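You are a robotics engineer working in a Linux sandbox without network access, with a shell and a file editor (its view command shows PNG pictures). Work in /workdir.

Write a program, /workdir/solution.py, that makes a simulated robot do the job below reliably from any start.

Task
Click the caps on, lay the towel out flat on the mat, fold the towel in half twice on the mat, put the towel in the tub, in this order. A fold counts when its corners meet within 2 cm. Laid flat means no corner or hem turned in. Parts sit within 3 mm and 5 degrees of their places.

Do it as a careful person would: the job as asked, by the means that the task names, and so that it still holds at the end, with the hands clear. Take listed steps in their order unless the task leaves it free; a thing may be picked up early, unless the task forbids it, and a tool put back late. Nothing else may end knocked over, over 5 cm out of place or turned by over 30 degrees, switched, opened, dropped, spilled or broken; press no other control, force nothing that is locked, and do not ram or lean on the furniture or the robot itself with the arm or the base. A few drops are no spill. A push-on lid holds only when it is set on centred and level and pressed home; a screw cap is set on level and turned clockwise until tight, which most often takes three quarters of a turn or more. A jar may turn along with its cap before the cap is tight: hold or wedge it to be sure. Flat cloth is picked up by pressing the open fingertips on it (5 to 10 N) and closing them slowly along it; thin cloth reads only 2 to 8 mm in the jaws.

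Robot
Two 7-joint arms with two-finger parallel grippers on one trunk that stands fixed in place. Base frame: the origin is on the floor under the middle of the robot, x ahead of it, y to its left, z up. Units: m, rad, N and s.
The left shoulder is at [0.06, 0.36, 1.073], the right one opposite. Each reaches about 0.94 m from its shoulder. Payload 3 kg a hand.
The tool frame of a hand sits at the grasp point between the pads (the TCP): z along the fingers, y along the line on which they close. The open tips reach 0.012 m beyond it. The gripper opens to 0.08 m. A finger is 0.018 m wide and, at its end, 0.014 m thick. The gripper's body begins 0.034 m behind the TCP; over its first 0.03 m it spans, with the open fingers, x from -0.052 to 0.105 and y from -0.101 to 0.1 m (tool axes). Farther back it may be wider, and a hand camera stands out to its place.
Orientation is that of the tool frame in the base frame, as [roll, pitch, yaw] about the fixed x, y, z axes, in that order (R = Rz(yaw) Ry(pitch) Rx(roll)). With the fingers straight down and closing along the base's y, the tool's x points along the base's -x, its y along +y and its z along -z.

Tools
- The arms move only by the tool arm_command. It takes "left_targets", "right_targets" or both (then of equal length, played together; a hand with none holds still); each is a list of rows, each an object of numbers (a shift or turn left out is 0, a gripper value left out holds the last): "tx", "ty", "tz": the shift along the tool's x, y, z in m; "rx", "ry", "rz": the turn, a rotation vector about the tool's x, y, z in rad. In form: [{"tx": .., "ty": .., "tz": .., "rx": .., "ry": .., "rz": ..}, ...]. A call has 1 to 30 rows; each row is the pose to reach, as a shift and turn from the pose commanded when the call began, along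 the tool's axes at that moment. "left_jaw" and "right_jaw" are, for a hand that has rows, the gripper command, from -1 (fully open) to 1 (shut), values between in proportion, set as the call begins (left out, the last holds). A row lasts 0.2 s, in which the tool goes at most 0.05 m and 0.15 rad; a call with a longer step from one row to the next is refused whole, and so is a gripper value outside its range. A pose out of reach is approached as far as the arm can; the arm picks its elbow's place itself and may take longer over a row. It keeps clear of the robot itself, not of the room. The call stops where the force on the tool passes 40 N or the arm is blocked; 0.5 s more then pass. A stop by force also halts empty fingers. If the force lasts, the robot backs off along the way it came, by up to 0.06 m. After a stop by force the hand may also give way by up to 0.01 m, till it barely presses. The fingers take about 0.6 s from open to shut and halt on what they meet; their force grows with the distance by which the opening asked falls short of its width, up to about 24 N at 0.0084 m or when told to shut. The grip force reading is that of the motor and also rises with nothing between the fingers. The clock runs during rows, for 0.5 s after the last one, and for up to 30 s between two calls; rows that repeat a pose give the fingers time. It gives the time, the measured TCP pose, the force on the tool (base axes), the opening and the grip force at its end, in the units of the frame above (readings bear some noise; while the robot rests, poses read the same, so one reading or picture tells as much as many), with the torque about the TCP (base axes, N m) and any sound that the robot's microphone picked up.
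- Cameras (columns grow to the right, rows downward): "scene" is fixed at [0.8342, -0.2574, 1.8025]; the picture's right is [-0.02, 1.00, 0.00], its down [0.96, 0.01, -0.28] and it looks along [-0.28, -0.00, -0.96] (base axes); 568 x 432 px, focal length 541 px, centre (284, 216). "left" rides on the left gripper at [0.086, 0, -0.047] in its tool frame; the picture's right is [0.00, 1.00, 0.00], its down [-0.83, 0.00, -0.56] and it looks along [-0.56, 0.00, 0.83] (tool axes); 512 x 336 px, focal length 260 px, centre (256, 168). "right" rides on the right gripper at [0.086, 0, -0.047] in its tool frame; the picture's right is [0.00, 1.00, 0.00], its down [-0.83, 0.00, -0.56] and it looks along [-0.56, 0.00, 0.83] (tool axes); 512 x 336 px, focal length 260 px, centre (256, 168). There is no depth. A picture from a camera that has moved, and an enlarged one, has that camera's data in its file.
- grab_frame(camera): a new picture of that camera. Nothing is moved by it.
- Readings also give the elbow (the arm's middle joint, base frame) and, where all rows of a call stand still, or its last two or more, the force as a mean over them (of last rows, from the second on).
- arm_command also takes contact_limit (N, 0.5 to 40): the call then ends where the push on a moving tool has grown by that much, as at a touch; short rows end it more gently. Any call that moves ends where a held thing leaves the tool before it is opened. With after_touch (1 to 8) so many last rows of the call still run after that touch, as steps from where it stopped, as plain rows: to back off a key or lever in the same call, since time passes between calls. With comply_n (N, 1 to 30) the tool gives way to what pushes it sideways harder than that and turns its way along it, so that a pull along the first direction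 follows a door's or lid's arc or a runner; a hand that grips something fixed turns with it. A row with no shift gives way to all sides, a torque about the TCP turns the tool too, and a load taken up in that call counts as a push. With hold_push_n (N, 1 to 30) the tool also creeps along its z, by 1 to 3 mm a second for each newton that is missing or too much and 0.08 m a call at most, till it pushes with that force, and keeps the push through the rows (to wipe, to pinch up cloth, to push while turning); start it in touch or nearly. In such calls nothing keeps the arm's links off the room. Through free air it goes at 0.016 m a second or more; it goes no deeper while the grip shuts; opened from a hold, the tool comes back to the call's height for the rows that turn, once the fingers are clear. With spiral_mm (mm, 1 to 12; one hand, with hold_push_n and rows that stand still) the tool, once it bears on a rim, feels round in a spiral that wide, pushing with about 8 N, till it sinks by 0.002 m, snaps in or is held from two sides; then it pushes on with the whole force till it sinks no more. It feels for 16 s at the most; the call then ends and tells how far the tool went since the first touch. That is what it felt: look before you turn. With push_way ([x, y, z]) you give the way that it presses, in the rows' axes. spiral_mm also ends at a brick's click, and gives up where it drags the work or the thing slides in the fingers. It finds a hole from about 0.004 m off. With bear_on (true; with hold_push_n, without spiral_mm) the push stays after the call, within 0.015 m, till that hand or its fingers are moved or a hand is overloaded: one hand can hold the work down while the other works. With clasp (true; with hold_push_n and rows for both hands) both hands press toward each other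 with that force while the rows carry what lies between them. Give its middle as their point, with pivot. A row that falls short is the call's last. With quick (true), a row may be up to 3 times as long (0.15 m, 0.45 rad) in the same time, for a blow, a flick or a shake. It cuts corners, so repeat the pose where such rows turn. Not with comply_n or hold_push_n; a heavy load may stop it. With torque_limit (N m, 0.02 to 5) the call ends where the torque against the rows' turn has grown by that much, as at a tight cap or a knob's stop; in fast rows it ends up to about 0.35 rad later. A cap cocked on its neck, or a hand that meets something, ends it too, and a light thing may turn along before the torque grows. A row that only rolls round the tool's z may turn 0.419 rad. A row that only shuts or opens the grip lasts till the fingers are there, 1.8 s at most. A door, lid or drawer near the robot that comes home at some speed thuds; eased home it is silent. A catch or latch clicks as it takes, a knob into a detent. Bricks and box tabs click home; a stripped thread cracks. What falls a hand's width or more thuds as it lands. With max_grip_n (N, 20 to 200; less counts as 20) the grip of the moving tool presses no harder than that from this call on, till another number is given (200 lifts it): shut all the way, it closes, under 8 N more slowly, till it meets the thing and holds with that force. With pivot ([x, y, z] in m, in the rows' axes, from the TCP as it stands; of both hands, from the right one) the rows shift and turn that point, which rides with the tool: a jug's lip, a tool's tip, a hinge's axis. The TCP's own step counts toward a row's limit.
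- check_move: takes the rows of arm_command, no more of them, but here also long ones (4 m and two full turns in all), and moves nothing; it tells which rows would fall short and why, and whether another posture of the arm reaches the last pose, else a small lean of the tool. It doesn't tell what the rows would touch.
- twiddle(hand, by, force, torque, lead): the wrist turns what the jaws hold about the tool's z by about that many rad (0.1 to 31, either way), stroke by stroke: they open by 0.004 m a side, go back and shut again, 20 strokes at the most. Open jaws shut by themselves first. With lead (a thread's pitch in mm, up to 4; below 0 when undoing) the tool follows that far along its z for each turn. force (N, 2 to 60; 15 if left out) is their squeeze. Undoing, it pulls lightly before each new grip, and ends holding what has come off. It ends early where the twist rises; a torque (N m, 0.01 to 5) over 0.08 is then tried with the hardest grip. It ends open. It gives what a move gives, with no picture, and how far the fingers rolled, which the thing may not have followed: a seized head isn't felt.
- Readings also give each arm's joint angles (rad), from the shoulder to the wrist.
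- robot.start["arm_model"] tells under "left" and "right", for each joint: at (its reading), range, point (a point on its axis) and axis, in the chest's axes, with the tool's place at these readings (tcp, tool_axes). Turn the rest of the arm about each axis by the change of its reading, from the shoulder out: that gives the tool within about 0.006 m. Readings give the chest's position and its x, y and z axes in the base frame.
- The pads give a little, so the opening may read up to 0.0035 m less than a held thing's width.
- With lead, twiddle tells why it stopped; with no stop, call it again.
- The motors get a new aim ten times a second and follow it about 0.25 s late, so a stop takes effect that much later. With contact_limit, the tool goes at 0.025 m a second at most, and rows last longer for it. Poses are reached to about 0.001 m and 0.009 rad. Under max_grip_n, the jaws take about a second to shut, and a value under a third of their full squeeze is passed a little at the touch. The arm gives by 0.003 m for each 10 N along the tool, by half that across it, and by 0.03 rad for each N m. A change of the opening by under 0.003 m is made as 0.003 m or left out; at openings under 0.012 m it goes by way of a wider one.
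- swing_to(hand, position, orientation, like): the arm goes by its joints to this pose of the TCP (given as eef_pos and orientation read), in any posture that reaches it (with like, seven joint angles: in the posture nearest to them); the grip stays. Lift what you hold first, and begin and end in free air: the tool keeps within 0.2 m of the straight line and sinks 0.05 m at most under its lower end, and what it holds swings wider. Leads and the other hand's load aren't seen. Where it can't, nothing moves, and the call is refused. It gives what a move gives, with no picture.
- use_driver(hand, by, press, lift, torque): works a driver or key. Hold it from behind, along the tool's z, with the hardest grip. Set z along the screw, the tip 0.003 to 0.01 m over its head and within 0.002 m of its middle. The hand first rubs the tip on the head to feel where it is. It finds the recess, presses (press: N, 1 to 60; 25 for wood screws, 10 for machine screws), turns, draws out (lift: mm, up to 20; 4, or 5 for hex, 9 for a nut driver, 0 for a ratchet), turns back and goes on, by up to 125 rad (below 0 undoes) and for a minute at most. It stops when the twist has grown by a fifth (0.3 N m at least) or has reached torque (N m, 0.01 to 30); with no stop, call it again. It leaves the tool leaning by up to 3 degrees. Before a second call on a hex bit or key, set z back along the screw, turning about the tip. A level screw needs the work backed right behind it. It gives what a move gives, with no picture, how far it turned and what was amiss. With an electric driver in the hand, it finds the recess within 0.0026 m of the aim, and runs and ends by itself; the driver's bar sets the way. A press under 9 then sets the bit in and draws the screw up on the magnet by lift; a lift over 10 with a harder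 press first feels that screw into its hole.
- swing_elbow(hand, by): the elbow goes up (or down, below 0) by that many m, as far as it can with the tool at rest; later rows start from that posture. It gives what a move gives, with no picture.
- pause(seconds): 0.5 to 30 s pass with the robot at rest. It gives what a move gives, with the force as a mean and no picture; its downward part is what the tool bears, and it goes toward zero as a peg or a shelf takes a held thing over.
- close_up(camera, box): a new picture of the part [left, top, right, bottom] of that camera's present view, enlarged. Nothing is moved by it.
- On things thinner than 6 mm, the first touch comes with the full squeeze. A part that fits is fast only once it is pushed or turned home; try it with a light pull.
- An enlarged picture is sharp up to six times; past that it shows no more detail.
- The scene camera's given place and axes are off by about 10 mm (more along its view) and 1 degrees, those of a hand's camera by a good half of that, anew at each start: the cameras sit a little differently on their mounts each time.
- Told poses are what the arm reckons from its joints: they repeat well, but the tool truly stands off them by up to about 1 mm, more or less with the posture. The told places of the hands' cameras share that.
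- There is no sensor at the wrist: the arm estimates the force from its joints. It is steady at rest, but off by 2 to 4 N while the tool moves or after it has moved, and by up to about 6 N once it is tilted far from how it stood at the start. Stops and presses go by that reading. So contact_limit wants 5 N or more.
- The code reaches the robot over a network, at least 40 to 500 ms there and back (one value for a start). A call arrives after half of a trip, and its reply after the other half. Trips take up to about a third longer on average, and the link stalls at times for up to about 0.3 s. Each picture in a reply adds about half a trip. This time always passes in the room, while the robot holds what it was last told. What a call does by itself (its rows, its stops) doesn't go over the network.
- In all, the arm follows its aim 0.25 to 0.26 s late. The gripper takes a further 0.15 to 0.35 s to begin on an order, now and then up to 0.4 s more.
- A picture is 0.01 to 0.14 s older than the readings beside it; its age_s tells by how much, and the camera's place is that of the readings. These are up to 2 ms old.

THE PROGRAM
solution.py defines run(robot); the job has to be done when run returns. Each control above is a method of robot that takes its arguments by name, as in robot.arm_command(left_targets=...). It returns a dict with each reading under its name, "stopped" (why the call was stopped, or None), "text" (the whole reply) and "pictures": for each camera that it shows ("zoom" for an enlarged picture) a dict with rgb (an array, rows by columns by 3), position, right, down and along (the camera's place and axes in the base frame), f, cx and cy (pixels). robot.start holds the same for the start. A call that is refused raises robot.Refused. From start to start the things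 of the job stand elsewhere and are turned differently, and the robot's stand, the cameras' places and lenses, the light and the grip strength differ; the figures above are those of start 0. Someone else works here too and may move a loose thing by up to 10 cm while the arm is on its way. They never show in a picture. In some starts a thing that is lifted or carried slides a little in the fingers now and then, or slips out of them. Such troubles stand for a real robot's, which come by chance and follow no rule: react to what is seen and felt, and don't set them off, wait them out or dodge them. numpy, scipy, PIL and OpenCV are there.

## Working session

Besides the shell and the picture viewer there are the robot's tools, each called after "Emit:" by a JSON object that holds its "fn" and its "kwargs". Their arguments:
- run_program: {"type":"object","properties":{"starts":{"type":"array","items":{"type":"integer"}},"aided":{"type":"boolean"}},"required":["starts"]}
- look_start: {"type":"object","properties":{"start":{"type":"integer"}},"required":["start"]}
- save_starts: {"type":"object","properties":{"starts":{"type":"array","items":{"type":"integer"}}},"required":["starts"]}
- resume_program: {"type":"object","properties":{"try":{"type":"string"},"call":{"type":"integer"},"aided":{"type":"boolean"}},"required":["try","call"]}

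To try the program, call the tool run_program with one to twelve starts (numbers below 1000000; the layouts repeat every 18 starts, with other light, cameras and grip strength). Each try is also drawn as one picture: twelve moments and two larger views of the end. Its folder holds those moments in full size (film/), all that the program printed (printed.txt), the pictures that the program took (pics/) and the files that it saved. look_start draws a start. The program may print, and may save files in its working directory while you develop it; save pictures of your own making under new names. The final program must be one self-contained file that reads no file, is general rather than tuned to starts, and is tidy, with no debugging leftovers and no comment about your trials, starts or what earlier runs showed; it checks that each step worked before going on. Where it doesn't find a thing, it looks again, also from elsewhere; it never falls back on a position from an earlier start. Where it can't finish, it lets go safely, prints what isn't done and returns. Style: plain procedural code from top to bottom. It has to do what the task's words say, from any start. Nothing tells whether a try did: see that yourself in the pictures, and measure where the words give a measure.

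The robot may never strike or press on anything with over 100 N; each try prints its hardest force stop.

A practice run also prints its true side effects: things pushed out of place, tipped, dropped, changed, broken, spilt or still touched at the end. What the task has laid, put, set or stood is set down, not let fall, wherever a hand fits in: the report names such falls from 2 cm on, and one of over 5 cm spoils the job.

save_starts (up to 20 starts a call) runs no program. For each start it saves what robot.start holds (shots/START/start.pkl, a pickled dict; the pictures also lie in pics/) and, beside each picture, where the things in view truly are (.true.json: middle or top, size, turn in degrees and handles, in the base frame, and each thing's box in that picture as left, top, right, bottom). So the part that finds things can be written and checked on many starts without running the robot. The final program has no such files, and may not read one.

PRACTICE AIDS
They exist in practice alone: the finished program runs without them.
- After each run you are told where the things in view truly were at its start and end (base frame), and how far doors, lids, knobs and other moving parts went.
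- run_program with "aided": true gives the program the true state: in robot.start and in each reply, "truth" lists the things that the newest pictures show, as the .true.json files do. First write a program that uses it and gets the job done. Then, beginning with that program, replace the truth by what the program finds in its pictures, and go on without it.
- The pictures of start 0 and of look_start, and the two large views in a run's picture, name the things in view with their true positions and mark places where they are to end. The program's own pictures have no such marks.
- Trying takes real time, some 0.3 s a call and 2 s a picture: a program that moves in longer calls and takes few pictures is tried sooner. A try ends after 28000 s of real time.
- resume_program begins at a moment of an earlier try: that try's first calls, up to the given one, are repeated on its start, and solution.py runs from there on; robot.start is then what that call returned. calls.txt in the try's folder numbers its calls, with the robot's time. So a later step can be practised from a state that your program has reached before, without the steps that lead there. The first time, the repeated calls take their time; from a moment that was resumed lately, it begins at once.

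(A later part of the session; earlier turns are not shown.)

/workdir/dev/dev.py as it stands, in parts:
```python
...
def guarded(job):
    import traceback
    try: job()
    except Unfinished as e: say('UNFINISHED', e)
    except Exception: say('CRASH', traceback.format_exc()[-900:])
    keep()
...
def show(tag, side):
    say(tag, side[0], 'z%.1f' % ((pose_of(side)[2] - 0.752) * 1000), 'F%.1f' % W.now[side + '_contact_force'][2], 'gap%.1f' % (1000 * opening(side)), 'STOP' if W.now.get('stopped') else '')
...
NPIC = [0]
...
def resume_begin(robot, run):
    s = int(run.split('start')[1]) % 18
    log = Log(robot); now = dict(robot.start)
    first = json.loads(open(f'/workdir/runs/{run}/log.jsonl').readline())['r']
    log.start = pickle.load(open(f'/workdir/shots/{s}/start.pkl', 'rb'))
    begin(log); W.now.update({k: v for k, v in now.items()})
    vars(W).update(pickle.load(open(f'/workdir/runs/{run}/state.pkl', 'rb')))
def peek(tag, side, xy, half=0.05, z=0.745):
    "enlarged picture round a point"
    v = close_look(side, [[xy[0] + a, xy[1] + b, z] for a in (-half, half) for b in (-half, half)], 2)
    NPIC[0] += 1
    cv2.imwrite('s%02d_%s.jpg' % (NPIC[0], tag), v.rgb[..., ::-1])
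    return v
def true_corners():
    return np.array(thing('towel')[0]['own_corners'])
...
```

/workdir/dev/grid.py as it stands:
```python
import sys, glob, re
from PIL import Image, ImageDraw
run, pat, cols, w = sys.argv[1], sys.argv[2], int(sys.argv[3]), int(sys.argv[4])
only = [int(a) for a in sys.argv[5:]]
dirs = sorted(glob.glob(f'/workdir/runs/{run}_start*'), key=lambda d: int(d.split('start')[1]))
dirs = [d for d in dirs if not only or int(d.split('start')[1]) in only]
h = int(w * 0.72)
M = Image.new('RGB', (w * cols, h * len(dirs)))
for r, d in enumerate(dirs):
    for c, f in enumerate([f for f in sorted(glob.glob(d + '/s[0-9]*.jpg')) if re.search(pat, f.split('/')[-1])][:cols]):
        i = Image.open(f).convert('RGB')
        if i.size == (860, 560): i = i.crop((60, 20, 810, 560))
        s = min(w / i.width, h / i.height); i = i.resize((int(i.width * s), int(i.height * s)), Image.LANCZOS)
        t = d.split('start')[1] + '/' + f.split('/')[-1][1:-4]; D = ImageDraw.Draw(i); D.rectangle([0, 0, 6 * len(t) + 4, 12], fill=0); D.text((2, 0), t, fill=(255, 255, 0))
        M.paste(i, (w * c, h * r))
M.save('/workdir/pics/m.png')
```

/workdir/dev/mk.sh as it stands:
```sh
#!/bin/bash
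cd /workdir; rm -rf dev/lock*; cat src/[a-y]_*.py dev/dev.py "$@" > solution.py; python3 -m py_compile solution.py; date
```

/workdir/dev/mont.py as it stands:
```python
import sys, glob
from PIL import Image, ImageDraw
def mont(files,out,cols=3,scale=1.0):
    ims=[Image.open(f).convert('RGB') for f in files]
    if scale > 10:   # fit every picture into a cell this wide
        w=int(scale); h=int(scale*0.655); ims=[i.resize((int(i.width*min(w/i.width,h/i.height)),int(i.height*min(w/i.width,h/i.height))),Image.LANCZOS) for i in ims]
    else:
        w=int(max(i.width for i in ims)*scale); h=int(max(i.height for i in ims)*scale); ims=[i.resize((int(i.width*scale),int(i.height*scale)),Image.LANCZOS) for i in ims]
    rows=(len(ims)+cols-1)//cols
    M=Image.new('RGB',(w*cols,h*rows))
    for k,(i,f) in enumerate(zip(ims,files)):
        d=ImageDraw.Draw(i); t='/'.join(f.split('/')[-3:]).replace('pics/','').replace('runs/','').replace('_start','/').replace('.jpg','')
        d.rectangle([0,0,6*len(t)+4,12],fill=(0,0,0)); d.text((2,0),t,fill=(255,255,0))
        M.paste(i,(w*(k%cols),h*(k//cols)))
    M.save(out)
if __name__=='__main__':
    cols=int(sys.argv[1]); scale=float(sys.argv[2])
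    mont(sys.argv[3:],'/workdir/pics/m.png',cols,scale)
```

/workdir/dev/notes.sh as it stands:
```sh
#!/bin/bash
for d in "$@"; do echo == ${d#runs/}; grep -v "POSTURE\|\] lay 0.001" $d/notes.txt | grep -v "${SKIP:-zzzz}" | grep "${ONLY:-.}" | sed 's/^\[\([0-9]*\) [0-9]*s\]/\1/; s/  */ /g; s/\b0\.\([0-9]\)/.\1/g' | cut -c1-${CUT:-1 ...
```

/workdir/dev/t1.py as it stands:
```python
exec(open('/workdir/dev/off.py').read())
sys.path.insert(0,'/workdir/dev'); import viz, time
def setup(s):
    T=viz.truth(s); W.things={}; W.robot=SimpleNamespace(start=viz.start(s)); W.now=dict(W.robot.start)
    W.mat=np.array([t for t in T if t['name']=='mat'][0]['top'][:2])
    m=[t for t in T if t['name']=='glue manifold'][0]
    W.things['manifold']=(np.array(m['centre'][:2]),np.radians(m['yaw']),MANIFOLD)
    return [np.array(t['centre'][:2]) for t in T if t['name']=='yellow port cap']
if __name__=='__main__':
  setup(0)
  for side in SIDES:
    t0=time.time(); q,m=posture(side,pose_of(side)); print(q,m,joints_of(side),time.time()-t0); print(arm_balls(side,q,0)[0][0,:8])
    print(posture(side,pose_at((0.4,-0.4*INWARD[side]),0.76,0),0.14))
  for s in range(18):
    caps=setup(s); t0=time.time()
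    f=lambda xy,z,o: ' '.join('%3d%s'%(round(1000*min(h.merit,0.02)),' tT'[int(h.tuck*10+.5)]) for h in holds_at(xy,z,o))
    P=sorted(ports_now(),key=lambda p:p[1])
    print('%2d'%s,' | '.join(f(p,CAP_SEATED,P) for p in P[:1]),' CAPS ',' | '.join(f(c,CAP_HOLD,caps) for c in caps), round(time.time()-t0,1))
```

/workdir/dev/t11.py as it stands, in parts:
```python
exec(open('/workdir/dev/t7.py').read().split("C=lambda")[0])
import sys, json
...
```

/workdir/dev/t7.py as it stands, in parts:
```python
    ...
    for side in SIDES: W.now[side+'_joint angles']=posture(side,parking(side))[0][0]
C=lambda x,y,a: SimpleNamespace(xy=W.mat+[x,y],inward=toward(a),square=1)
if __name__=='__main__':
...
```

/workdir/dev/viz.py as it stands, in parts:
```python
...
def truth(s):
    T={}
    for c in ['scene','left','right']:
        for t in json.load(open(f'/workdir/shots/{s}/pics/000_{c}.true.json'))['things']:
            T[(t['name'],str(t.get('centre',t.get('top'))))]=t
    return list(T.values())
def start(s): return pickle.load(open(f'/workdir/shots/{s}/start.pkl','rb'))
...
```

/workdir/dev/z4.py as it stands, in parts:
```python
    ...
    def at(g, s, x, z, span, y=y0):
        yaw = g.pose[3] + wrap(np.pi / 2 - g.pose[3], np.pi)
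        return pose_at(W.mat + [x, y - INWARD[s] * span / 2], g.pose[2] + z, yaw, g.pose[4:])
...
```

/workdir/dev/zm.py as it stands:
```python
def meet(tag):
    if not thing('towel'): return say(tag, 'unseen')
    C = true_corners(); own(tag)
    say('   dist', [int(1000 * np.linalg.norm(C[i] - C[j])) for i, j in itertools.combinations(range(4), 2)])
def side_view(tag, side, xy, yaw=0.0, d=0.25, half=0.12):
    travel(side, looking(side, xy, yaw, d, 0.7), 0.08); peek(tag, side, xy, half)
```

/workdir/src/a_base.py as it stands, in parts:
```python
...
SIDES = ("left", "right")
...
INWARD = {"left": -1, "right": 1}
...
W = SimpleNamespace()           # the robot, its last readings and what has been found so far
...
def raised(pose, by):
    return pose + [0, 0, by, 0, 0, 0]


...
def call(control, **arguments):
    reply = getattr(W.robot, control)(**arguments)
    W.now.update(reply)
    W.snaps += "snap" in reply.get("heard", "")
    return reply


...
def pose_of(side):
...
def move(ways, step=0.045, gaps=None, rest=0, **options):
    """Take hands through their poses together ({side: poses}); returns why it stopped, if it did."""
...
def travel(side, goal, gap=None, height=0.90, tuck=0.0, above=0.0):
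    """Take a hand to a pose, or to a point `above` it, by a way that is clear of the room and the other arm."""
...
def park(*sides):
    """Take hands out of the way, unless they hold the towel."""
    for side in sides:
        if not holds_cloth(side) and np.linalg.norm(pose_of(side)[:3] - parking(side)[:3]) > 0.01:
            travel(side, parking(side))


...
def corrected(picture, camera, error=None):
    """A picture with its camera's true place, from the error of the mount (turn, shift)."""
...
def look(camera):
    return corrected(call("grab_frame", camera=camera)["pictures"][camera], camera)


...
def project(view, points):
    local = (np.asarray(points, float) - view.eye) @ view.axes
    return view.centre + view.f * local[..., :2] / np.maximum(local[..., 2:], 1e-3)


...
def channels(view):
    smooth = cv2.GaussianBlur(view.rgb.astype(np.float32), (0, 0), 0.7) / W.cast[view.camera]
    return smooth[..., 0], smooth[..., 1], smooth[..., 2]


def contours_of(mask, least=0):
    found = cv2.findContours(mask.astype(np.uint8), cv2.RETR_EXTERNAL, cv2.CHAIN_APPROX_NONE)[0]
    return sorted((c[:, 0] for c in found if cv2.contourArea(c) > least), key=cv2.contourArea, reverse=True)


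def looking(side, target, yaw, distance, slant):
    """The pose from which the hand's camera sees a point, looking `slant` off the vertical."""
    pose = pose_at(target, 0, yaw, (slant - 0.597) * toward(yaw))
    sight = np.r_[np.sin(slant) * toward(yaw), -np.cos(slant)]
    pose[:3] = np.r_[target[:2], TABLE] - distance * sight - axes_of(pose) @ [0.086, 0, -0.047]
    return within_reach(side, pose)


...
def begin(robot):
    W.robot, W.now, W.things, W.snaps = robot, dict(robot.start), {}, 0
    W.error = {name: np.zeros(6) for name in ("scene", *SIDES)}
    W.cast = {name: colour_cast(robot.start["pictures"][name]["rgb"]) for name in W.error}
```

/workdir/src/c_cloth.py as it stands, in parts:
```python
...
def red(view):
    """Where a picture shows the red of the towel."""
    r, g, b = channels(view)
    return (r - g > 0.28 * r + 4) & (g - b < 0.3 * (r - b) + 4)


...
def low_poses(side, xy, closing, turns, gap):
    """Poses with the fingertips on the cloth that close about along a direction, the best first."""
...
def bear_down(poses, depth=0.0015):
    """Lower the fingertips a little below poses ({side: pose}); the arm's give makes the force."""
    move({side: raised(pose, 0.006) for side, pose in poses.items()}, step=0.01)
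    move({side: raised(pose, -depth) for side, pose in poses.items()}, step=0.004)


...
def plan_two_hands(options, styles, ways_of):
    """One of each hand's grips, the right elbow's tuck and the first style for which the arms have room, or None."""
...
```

View /workdir/pics/m.png

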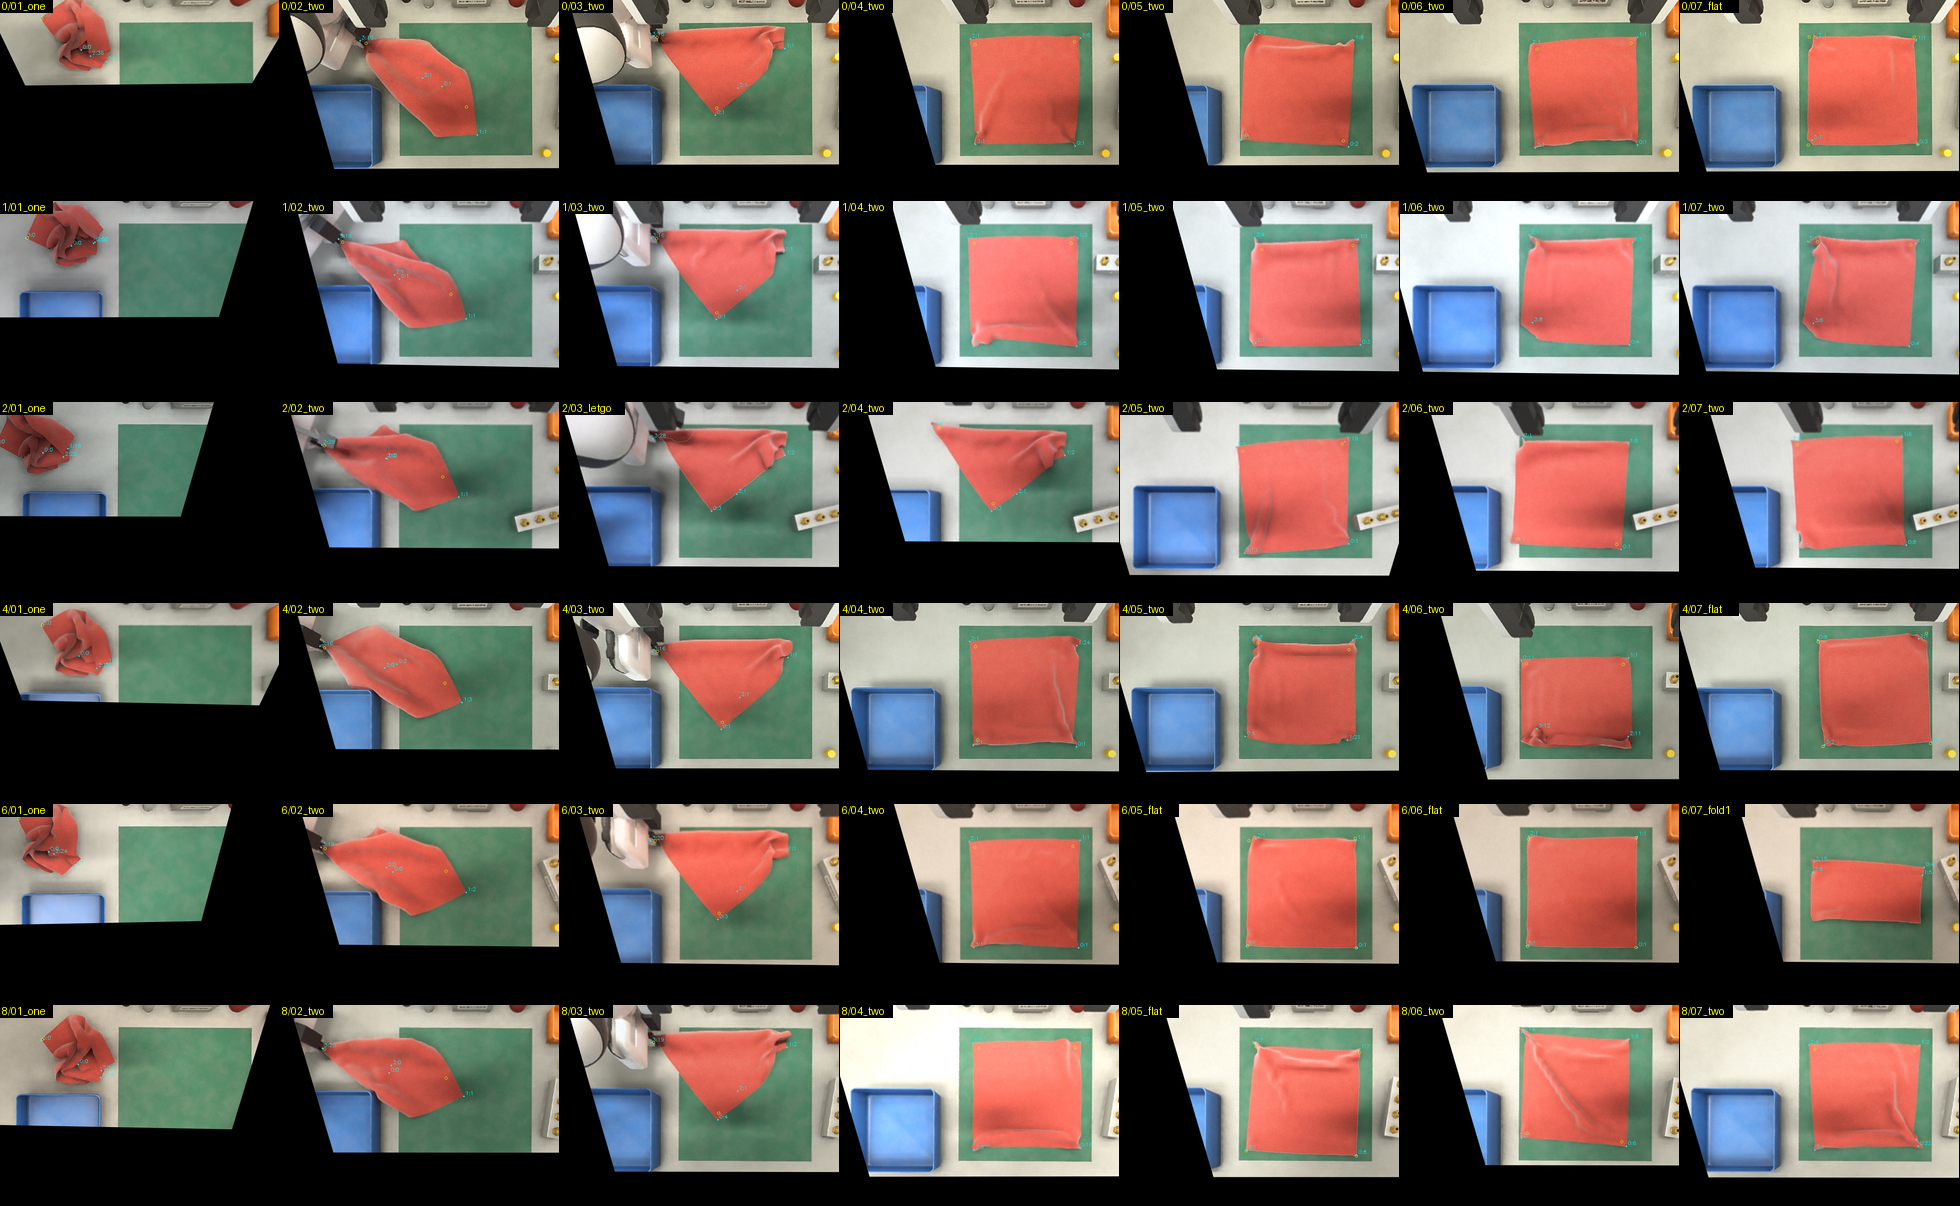

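```bash
cd /workdir; python3 dev/grid.py 046 . 7 260 9 11 13 15 17; ONLY="pair\|pinch\|ridge\|ODD\|FAIL\|hang\|tight" CUT=90 dev/notes.sh runs/046_start9 runs/046_start17 runs/046_start13 | sed 's/ length.*//; s/true hang \([.0-9]*\) .*/hang \1/' | tr '\n' ';' | sed 's/==/\n==/g'; echo; for s in 6 11; do tail -9 runs/046_start$s/notes.txt | cut -c1-150; done
```

```text
== 046_start9;14 pinch X [-12. 20.] 0 lean0.0 l z3.5 F3.9 gap10.2 ;39 pinch X [-2. -2.] 0 lean0.4 l z6.2 F2.8 gap3.4 ;65 pinch R [ -2. -17.] 0 lean0.2 l z5.6 F7.2 gap3.5 ;89 pinch X [-0. 0.] 0 lean0.4 l z5.8 F1.5 gap3.2 ;
== 046_start17;14 pinch X [-1. 3.] 0 lean0.2 l z1.6 F-.8 gap2.5 ;20 pair .409 .409 (1,4) (0,<x=(-.1,.14) y=.08 lean=0 back=0;27 ridge 1.5 r z3.0 F4.0 gap2.5 ;29 hang .332;37 pair .971 .283 (1,10) (0,<x=(.19,-.135) y=0 lean=0 back=1;45 pinch X [1. 3.] 0 lean0.0 r z1.5 F1.4 gap2.9 ;49 hang .263;65 pair .658 .287 (19,9) None;65 pair .363 .287 (8,19) None;65 pair .011 .245 (8,7) None;73 pinch X [2. 4.] 0 lean0.2 l z3.1 F-.5 gap2.2 ;97 pinch X [2. 2.] 0 lean0.2 l z3.0 F0.9 gap2.9 ;104 pair .397 .397 (1,2) (0,<x=(-.1,.14) y=.08 lean=0 back=0;111 ridge 1.5 r z3.5 F6.6 gap2.5 ;113 hang .318;
== 046_start13;14 pinch X [0. 3.] 0 lean0.0 l z0.8 F-1.1 gap2.4 ;20 pair .410 .410 (1,4) (0,<x=(-.1,.14) y=.08 lean=0 back=0;27 ridge 1.5 r z2.9 F3.5 gap11.5 ;29 hang .333;37 pair .960 .285 (1,10) (0,<x=(.19,-.135) y=.02361 lean=0 back=1;45 pinch X [-1. 1.] 0 lean0.0 r z1.2 F-.5 gap2.4 ;49 hang .270;65 pair 1.212 .294 (10,7) (.12,<x=(-.2,.125) y=.02361 lean=0 back=1;73 pinch X [2. 3.] 0 lean0.2 l z3.0 F-.7 gap2.4 ;81 pinch X [-2. 3.] 0 lean0.4 r z4.0 F1.9 gap1.8 ;83 ODD row 13 (right hand): the arm was blocked (forearm on something o ;83 CARRY FAILED stopped in row 13 (right hand): the arm was blocked (forearm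 on something ;84 ODD row 2 (right hand): the arm was blocked (forearm on something ou ;104 pinch X [-5. 0.] 0 lean0.4 l z4.5 F0.2 gap2.4 ;110 pair .406 .406 (1,4) (0,<x=(-.1,.14) y=.08 lean=0 back=0;117 ridge 1.5 r z2.8 F4.2 gap2.4 ;119 hang .335;127 pair .948 .273 (1,10) (0,<x=(.19,-.135) y=.02361 lean=0 back=1;135 pinch X [-1. 2.] 0 lean0.0 r z1.1 F-.4 gap2.4 ;139 hang .269;
[113 218s] fold plan (1,2) (([-1.579 -0.    -0.   ],[1.568 0.    0.   ]),(0,(-0.05,0)))
[122 239s] ridge 1.5 l z3.5 F5.4 gap2.2 
[122 239s] ridge 1.5 r z3.1 F5.9 gap11.5 
[123 239s] true pinched (-128,-139,2) (132,-138,2) (128,159,2) (-128,159,2) open 0.89
[125 243s] true up (101,-156,32) (103,-146,48) (111,144,49) (122,138,19) open 0.1
[127 247s] true laid (69,-156,5) (60,-145,6) (57,145,5) (83,140,16) open 0.49
[138 266s] true fold1 (69,-156,5) (48,-151,6) (56,143,7) (84,140,16) open 0.54
[138 266s]    dist (21,299,296,294,293,29)
[138 266s] sides [0.292 0.15  0.295 0.159]
[102 162s] fold plan (2,2) (([ 1.509 -0.012 -0.2  ],[1.561 0.    0.   ]),(0,(-0.05,0)))
[111 179s] ridge 1.5 l z4.7 F5.6 gap3.2 
[111 179s] ridge 1.5 r z3.9 F9.1 gap7.0 
[112 179s] true pinched (-137,-145,6) (117,-150,2) (119,148,2) (-133,151,2) open 0.87
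[114 182s] true up (100,-147,37) (106,-143,50) (100,151,61) (101,143,30) open 0.12
[116 185s] true laid (52,-147,6) (56,-140,3) (41,151,3) (53,145,3) open 0.42
[127 200s] true fold1 (52,-147,6) (55,-140,2) (39,153,4) (53,145,4) open 0.51
[127 200s]    dist (8,300,292,293,285,16)
[127 200s] sides [0.294 0.144 0.299 0.143]
```

View /workdir/pics/m.png

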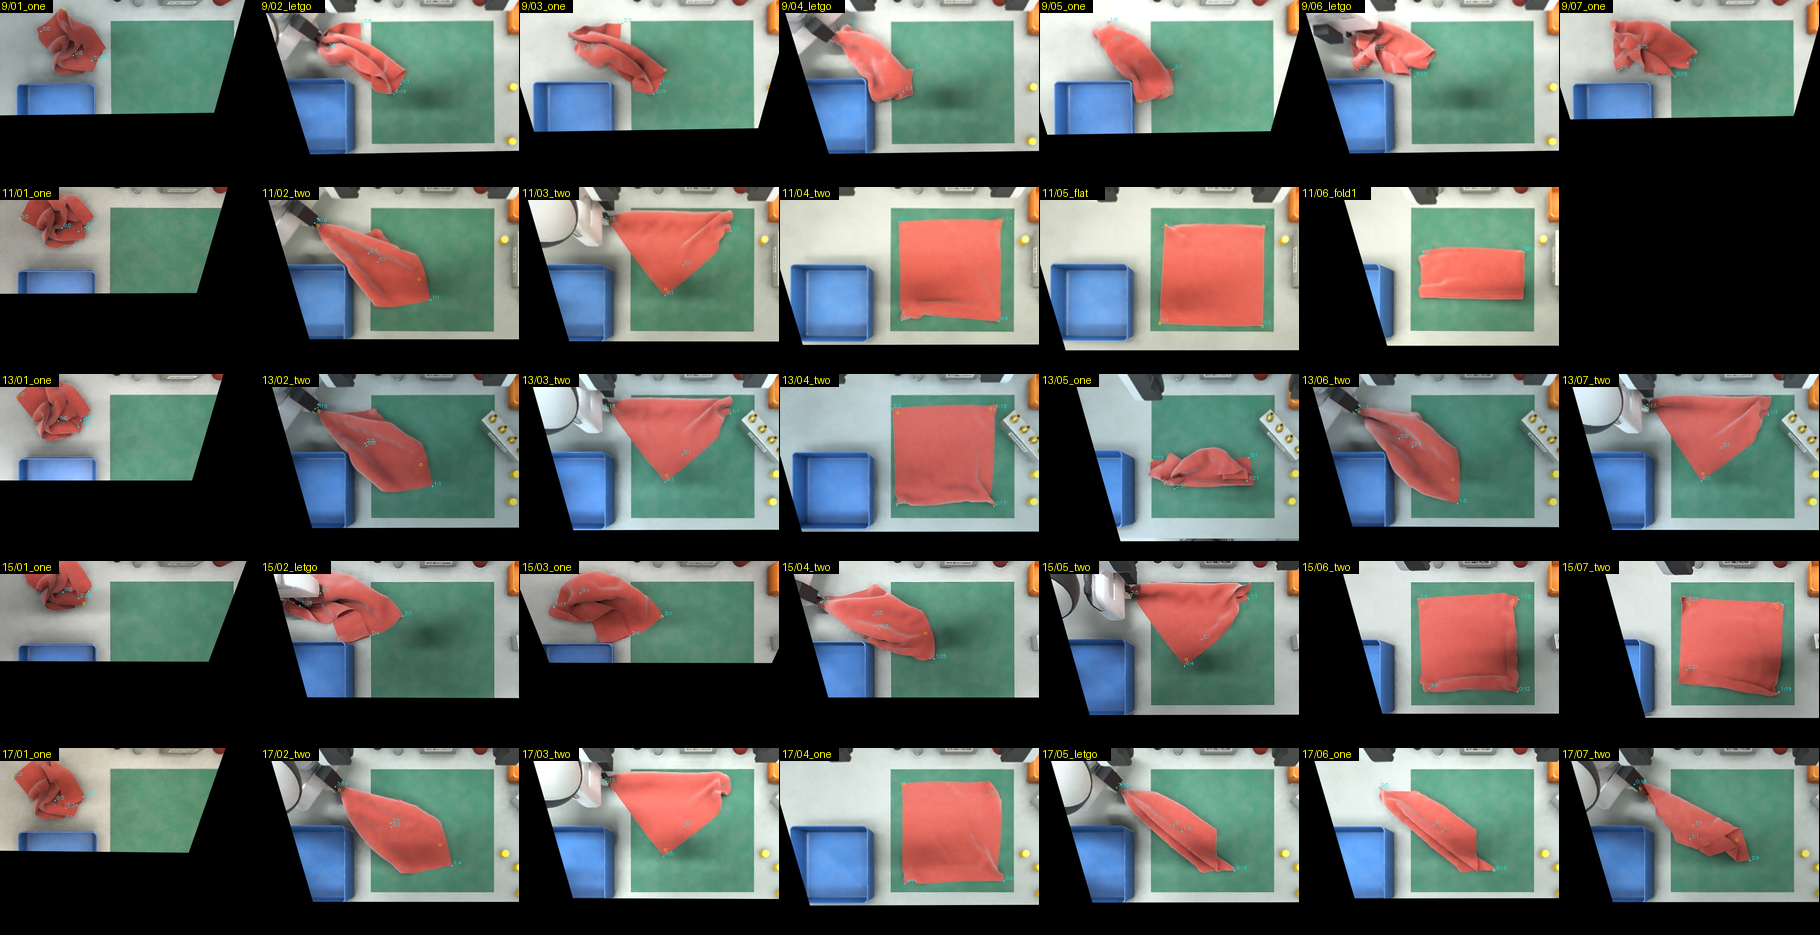

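```bash
cd /workdir; cat > dev/z9.py <<'E'
def scene_peek(tag, xy, half):
    view = corrected(W.robot.start['pictures']['scene'], 'scene')
    px = project(view, [[xy[0] + a, xy[1] + b, 0.745] for a in (-half, half) for b in (-half, half)])
    r = call('close_up', camera='scene', box=[int(v) for v in (*px.min(0), *px.max(0))])
    NPIC[0] += 1; cv2.imwrite('s%02d_%s.jpg' % (NPIC[0], tag), r['pictures']['zoom']['rgb'][..., ::-1])
def layers():
    "true corners of the strip: {side: (bottom, top)}"
    look('scene'); C = true_corners()
    return {'right': (C[0, :2], C[1, :2]), 'left': (C[3, :2], C[2, :2])}
def slide(at, by):
    options = {s: [SimpleNamespace(pose=raised(p, 0.0012)) for p in low_poses(s, at[s], [1.0, 0], (0.0, 0.5, -0.5), 0.0)] for s in SIDES}
    grips, tuck, _ = plan_two_hands(options, [0], lambda grips, _: {s: [g.pose, g.pose + [*by[s], 0, 0, 0, 0]] for s, g in grips.items()})
    park('right')
    for s in SIDES: travel(s, grips[s].pose, 0.0, 0.84, tuck * (s == 'right'), 0.03)
    for s in SIDES: peek('above', s, at[s] + [0.05, -0.02 * INWARD[s]], 0.05)
    bear_down({s: g.pose for s, g in grips.items()})
    for s in SIDES: show('down', s)
    move({s: pose_of(s) + [*by[s], 0, 0, 0, 0] for s in SIDES}, step=0.005)
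    look('scene'); meet('slid')
    move({s: raised(pose_of(s), 0.03) for s in SIDES}); look('scene'); meet('off')
    for s in SIDES: peek('after', s, at[s] + [0.05, -0.02 * INWARD[s]], 0.05)
def job():
    L = layers(); meet('start')
    park('right')
    for s in SIDES: scene_peek('scene', L[s][0], 0.05)
    for yaw, slant in ((0.0, 0.3), (2.8, 0.7)):
        travel('right', looking('right', L['right'][0] + [0, 0.03], yaw, 0.2, slant), 0.08); peek('y%.0f' % yaw, 'right', L['right'][0] + [-0.01, 0.02], 0.05)
    slide({s: L[s][1] + [-0.06, 0.025 * INWARD[s]] for s in SIDES}, {s: L[s][0] - L[s][1] for s in SIDES})
    L = layers()
    slide({s: L[s][1] + [-0.06, 0.025 * INWARD[s]] for s in SIDES}, {s: L[s][0] - L[s][1] + [0.02, 0] for s in SIDES})
    L = layers()
    slide({s: L[s][1] + [-0.08, 0.025 * INWARD[s]] for s in SIDES}, {s: L[s][0] - L[s][1] for s in SIDES})
def run(robot):
    resume_begin(robot, '046_start6')
    guarded(job)
E
dev/mk.sh dev/zm.py dev/z9.py; grep "^\(8[0-9]\) " runs/046_start13/calls.txt | cut -c1-150 | head -5; python3 - <<'E'
import json,numpy as np
for l in open('/workdir/runs/046_start13/log.jsonl'):
    d=json.loads(l)
    if d['n'] in(82,83,84): print(d['n'],d['r'].get('stopped'),{k:np.round(v,2).tolist() for k,v in d['r'].items() if k.startswith('right_') and k[6:] in('eef_pos','joint angles','elbow','orientation')})
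E
```

```text
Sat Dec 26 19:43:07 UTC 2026
80 128.4 s arm_command
81 131.9 s arm_command
82 132.7 s arm_command
83 136.3 s arm_command
84 137.2 s arm_command
82 None {'right_eef_pos': [0.68, -0.26, 0.76], 'right_orientation': [-3.14, -0.4, 2.73], 'right_joint angles': [0.54, 0.97, -0.55, 1.51, 0.68, 1.24, 0.14], 'right_elbow': [0.34, -0.24, 1.19]}
83 stopped in row 13 (right hand): the arm was blocked (forearm on something outside); the commanded pose is now the measured one {'right_eef_pos': [0.54, -0.26, 1.07], 'right_orientation': [3.13, 0.01, 1.6], 'right_joint angles': [1.33, -0.32, -1.04, 2.24, -0.32, 1.08, 2.0], 'right_elbow': [0.12, -0.44, 1.39]}
84 stopped in row 2 (right hand): the arm was blocked (forearm on something outside); the commanded pose is now the measured one {'right_eef_pos': [0.54, -0.25, 1.07], 'right_orientation': [3.14, 0.01, 1.6], 'right_joint angles': [1.32, -0.32, -1.03, 2.25, -0.32, 1.08, 2.0], 'right_elbow': [0.11, -0.44, 1.39]}
```

Emit:
{"fn": "resume_program", "kwargs": {"try": "046_start6", "call": 138, "aided": true}}

```text
start 6: the program ran to its end; ended at 350 s after 63 calls; force stops 1, the hardest at 40 N; side effects: none; picture: runs/047_start6/film.png
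truly, at the start (base frame, m): glue manifold middle [0.509, -0.645, 0.763], turned -156.0 degrees; yellow port cap middle [0.399, -0.646, 0.749], turned 127.0 degrees; yellow port cap middle [0.591, -0.726, 0.749], turned -78.0 degrees; yellow port cap middle [0.301, -0.748, 0.749], turned 177.0 degrees; yellow port cap middle [0.512, -0.74, 0.749], turned -138.0 degrees; towel middle [0.624, -0.042, 0.755], its own corners [[0.601, -0.036, 0.741], [0.562, -0.103, 0.748], [0.595, -0.05, 0.765], [0.691, 0.048, 0.741]], 28% lying open; mat top [0.49, -0.405, 0.741], turned -90.0 degrees; tub top [0.39, -0.08, 0.744], turned -90.0 degrees; tub middle [0.39, -0.08, 0.765], turned -90.0 degrees; burnt screen middle [0.74, -0.245, 0.765], turned -90.0 degrees; screen retainer middle [0.77, -0.185, 0.745], turned -90.0 degrees; new screen middle [0.725, -0.305, 0.765], turned -90.0 degrees; test record slip middle [0.329, 0.262, 0.881], its own corners [[0.279, 0.296, 0.88], [0.279, 0.228, 0.88], [0.379, 0.228, 0.88], [0.379, 0.296, 0.88]], 100% lying open
truly, at the end (base frame, m): glue manifold middle [0.509, -0.645, 0.763], turned -156.0 degrees; yellow port cap middle [0.399, -0.646, 0.749], turned 127.0 degrees; yellow port cap middle [0.591, -0.726, 0.749], turned -78.0 degrees; yellow port cap middle [0.301, -0.748, 0.749], turned 177.0 degrees; yellow port cap middle [0.512, -0.74, 0.749], turned -138.0 degrees; towel middle [0.503, -0.408, 0.744], its own corners [[0.559, -0.56, 0.744], [0.561, -0.559, 0.744], [0.58, -0.267, 0.743], [0.578, -0.264, 0.742]], 50% lying open; mat top [0.49, -0.405, 0.741], turned -90.0 degrees; tub top [0.39, -0.08, 0.744], turned -90.0 degrees; new screen middle [0.725, -0.305, 0.765], turned -90.0 degrees; tub middle [0.39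, -0.08, 0.765], turned -90.0 degrees; scrap tray middle [0.67, -0.675, 0.755], turned -90.0 degrees; burnt screen middle [0.74, -0.245, 0.765], turned -90.0 degrees; filter bell middle [0.735, -0.545, 0.777], turned -90.0 degrees; glue filter base middle [0.745, -0.42, 0.803], turned -90.0 degrees; screen retainer middle [0.77, -0.185, 0.745], turned -90.0 degrees; black thumb nut middle [0.765, -0.61, 0.749], turned -90.0 degrees
```

```bash
cd /workdir; grep -v "dist\|POSTURE" runs/047_start6/notes.txt | cut -c1-130; python3 dev/mont.py 4 400 $(ls runs/047_start6/s*.jpg | head -12)
```

```text
[1 266s] true start (69,-156,5) (48,-151,6) (56,143,7) (84,140,16) open 0.54
[21 300s] down l z4.6 F2.1 gap0.0 
[21 300s] down r z4.2 F2.9 gap0.0 
[23 302s] true slid (69,-156,5) (66,-153,7) (83,135,9) (87,141,9) open 0.5
[25 303s] true off (69,-156,4) (67,-154,6) (82,135,9) (87,141,10) open 0.51
[39 322s] down l z5.3 F4.5 gap0.0 
[39 322s] down r z3.9 F6.2 gap0.0 
[41 324s] true slid (69,-156,2) (86,-155,4) (103,139,2) (89,141,2) open 0.52
[43 326s] true off (69,-156,2) (87,-153,4) (103,139,2) (89,141,2) open 0.52
[57 345s] down l z4.1 F2.3 gap0.0 
[57 345s] down r z4.2 F3.4 gap0.0 
[59 347s] true slid (69,-156,4) (72,-154,4) (90,139,3) (88,141,2) open 0.5
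[61 348s] true off (69,-155,4) (71,-154,4) (90,138,3) (88,141,2) open 0.5
```

View /workdir/pics/m.png

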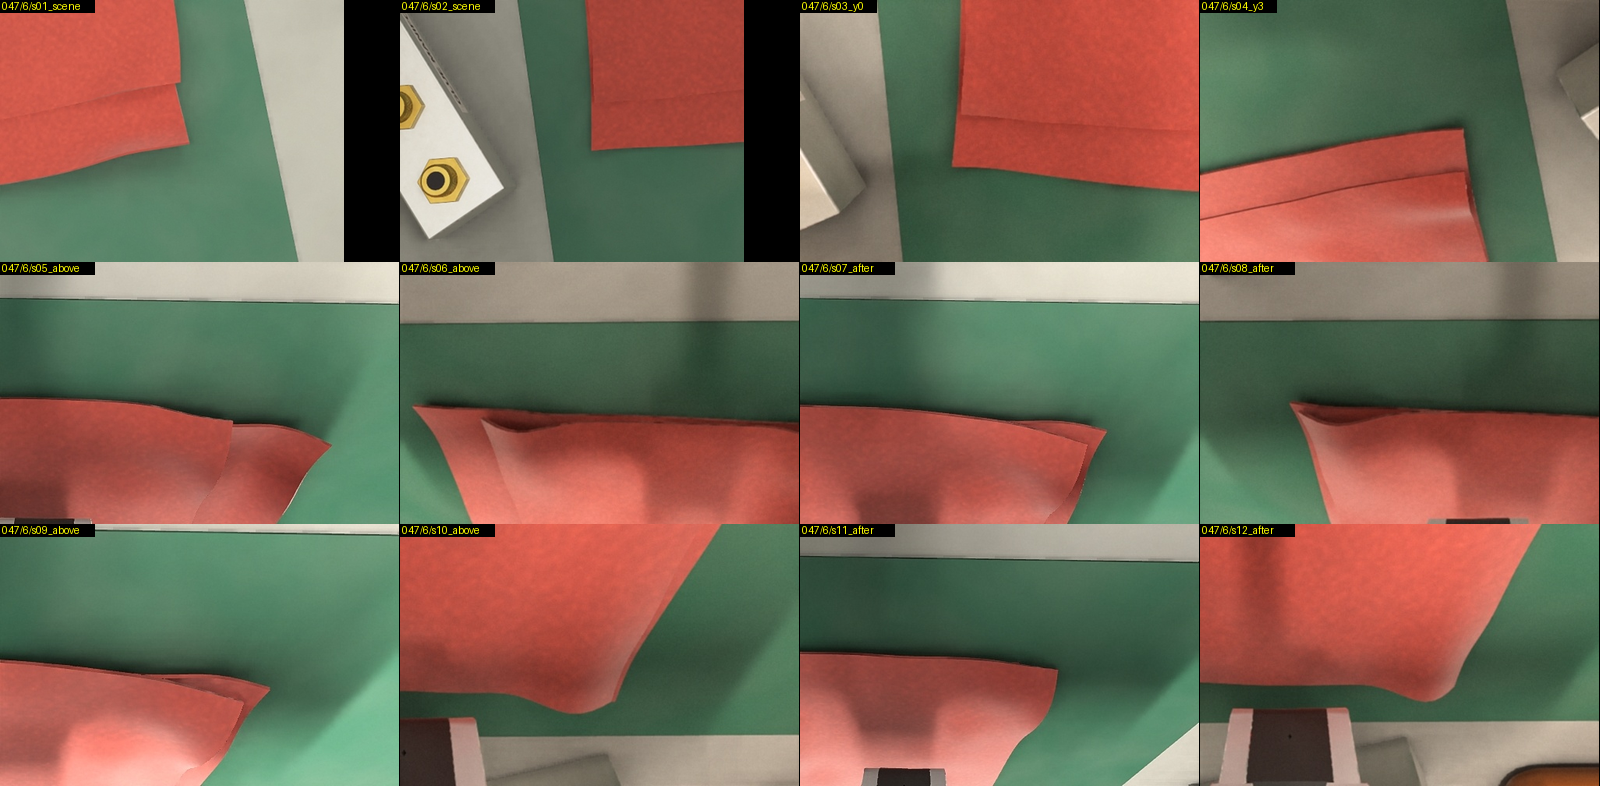

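```bash
cd /workdir; cat > dev/t13.py <<'E'
exec(open('/workdir/dev/t7.py').read().split("C=lambda")[0])
def blue(view):
    r, g, b = channels(view)
    return (b - r > 0.25 * b + 4) & (b - g > 0.12 * b)
tiles=[]
for s in range(18):
    st=viz.start(s); begin(SimpleNamespace(start=st)); T=viz.truth(s); W.mat=np.array([t for t in T if t['name']=='mat'][0]['top'][:2])
    v=corrected(st['pictures']['scene'],'scene')
    im=v.rgb.copy()
    for m,c in ((red(v),(255,255,0)),(blue(v),(0,255,255))):
        for k in contours_of(m,30): im[k[:,1],k[:,0]]=c
    im=im[60:340,150:568]; cv2.putText(im,str(s),(2,14),0,0.5,(255,255,255),1); tiles.append(im)
    if s in(0,4,17): print((v.eye[:2]-W.mat).round(3))
Image.fromarray(np.vstack([np.hstack(tiles[i:i+6]) for i in (0,6,12)])).resize((1880,630),Image.LANCZOS).save('pics/m.png')
E
python3 dev/t13.py; grep SEEN runs/046_start9/notes.txt runs/046_start15/notes.txt -m1 | cut -c1-260
```

```text
[ 0.194 -0.002]
[ 0.507 -0.168]
[ 0.054 -0.038]
runs/046_start9/notes.txt:[7 7s] SEEN 0.266 [0.147 0.198 0.135 0.169] [0.033 0.03  0.009 0.015] (212,315:59) (34,229:0) (102,195:0) (158,387:0) (62,344:0) (23,311:0) (161,235:0) (26,268:0) (124,385:0)
runs/046_start15/notes.txt:[7 7s] SEEN 0.287 [0.187 0.141 0.196 0.132] [0.024 0.019 0.017 0.014] (116,257:0) (289,358:0) (166,234:0) (131,375:0) (224,430:0) (99,350:0) (179,422:0) (157,397:0) (101,292:0)
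```

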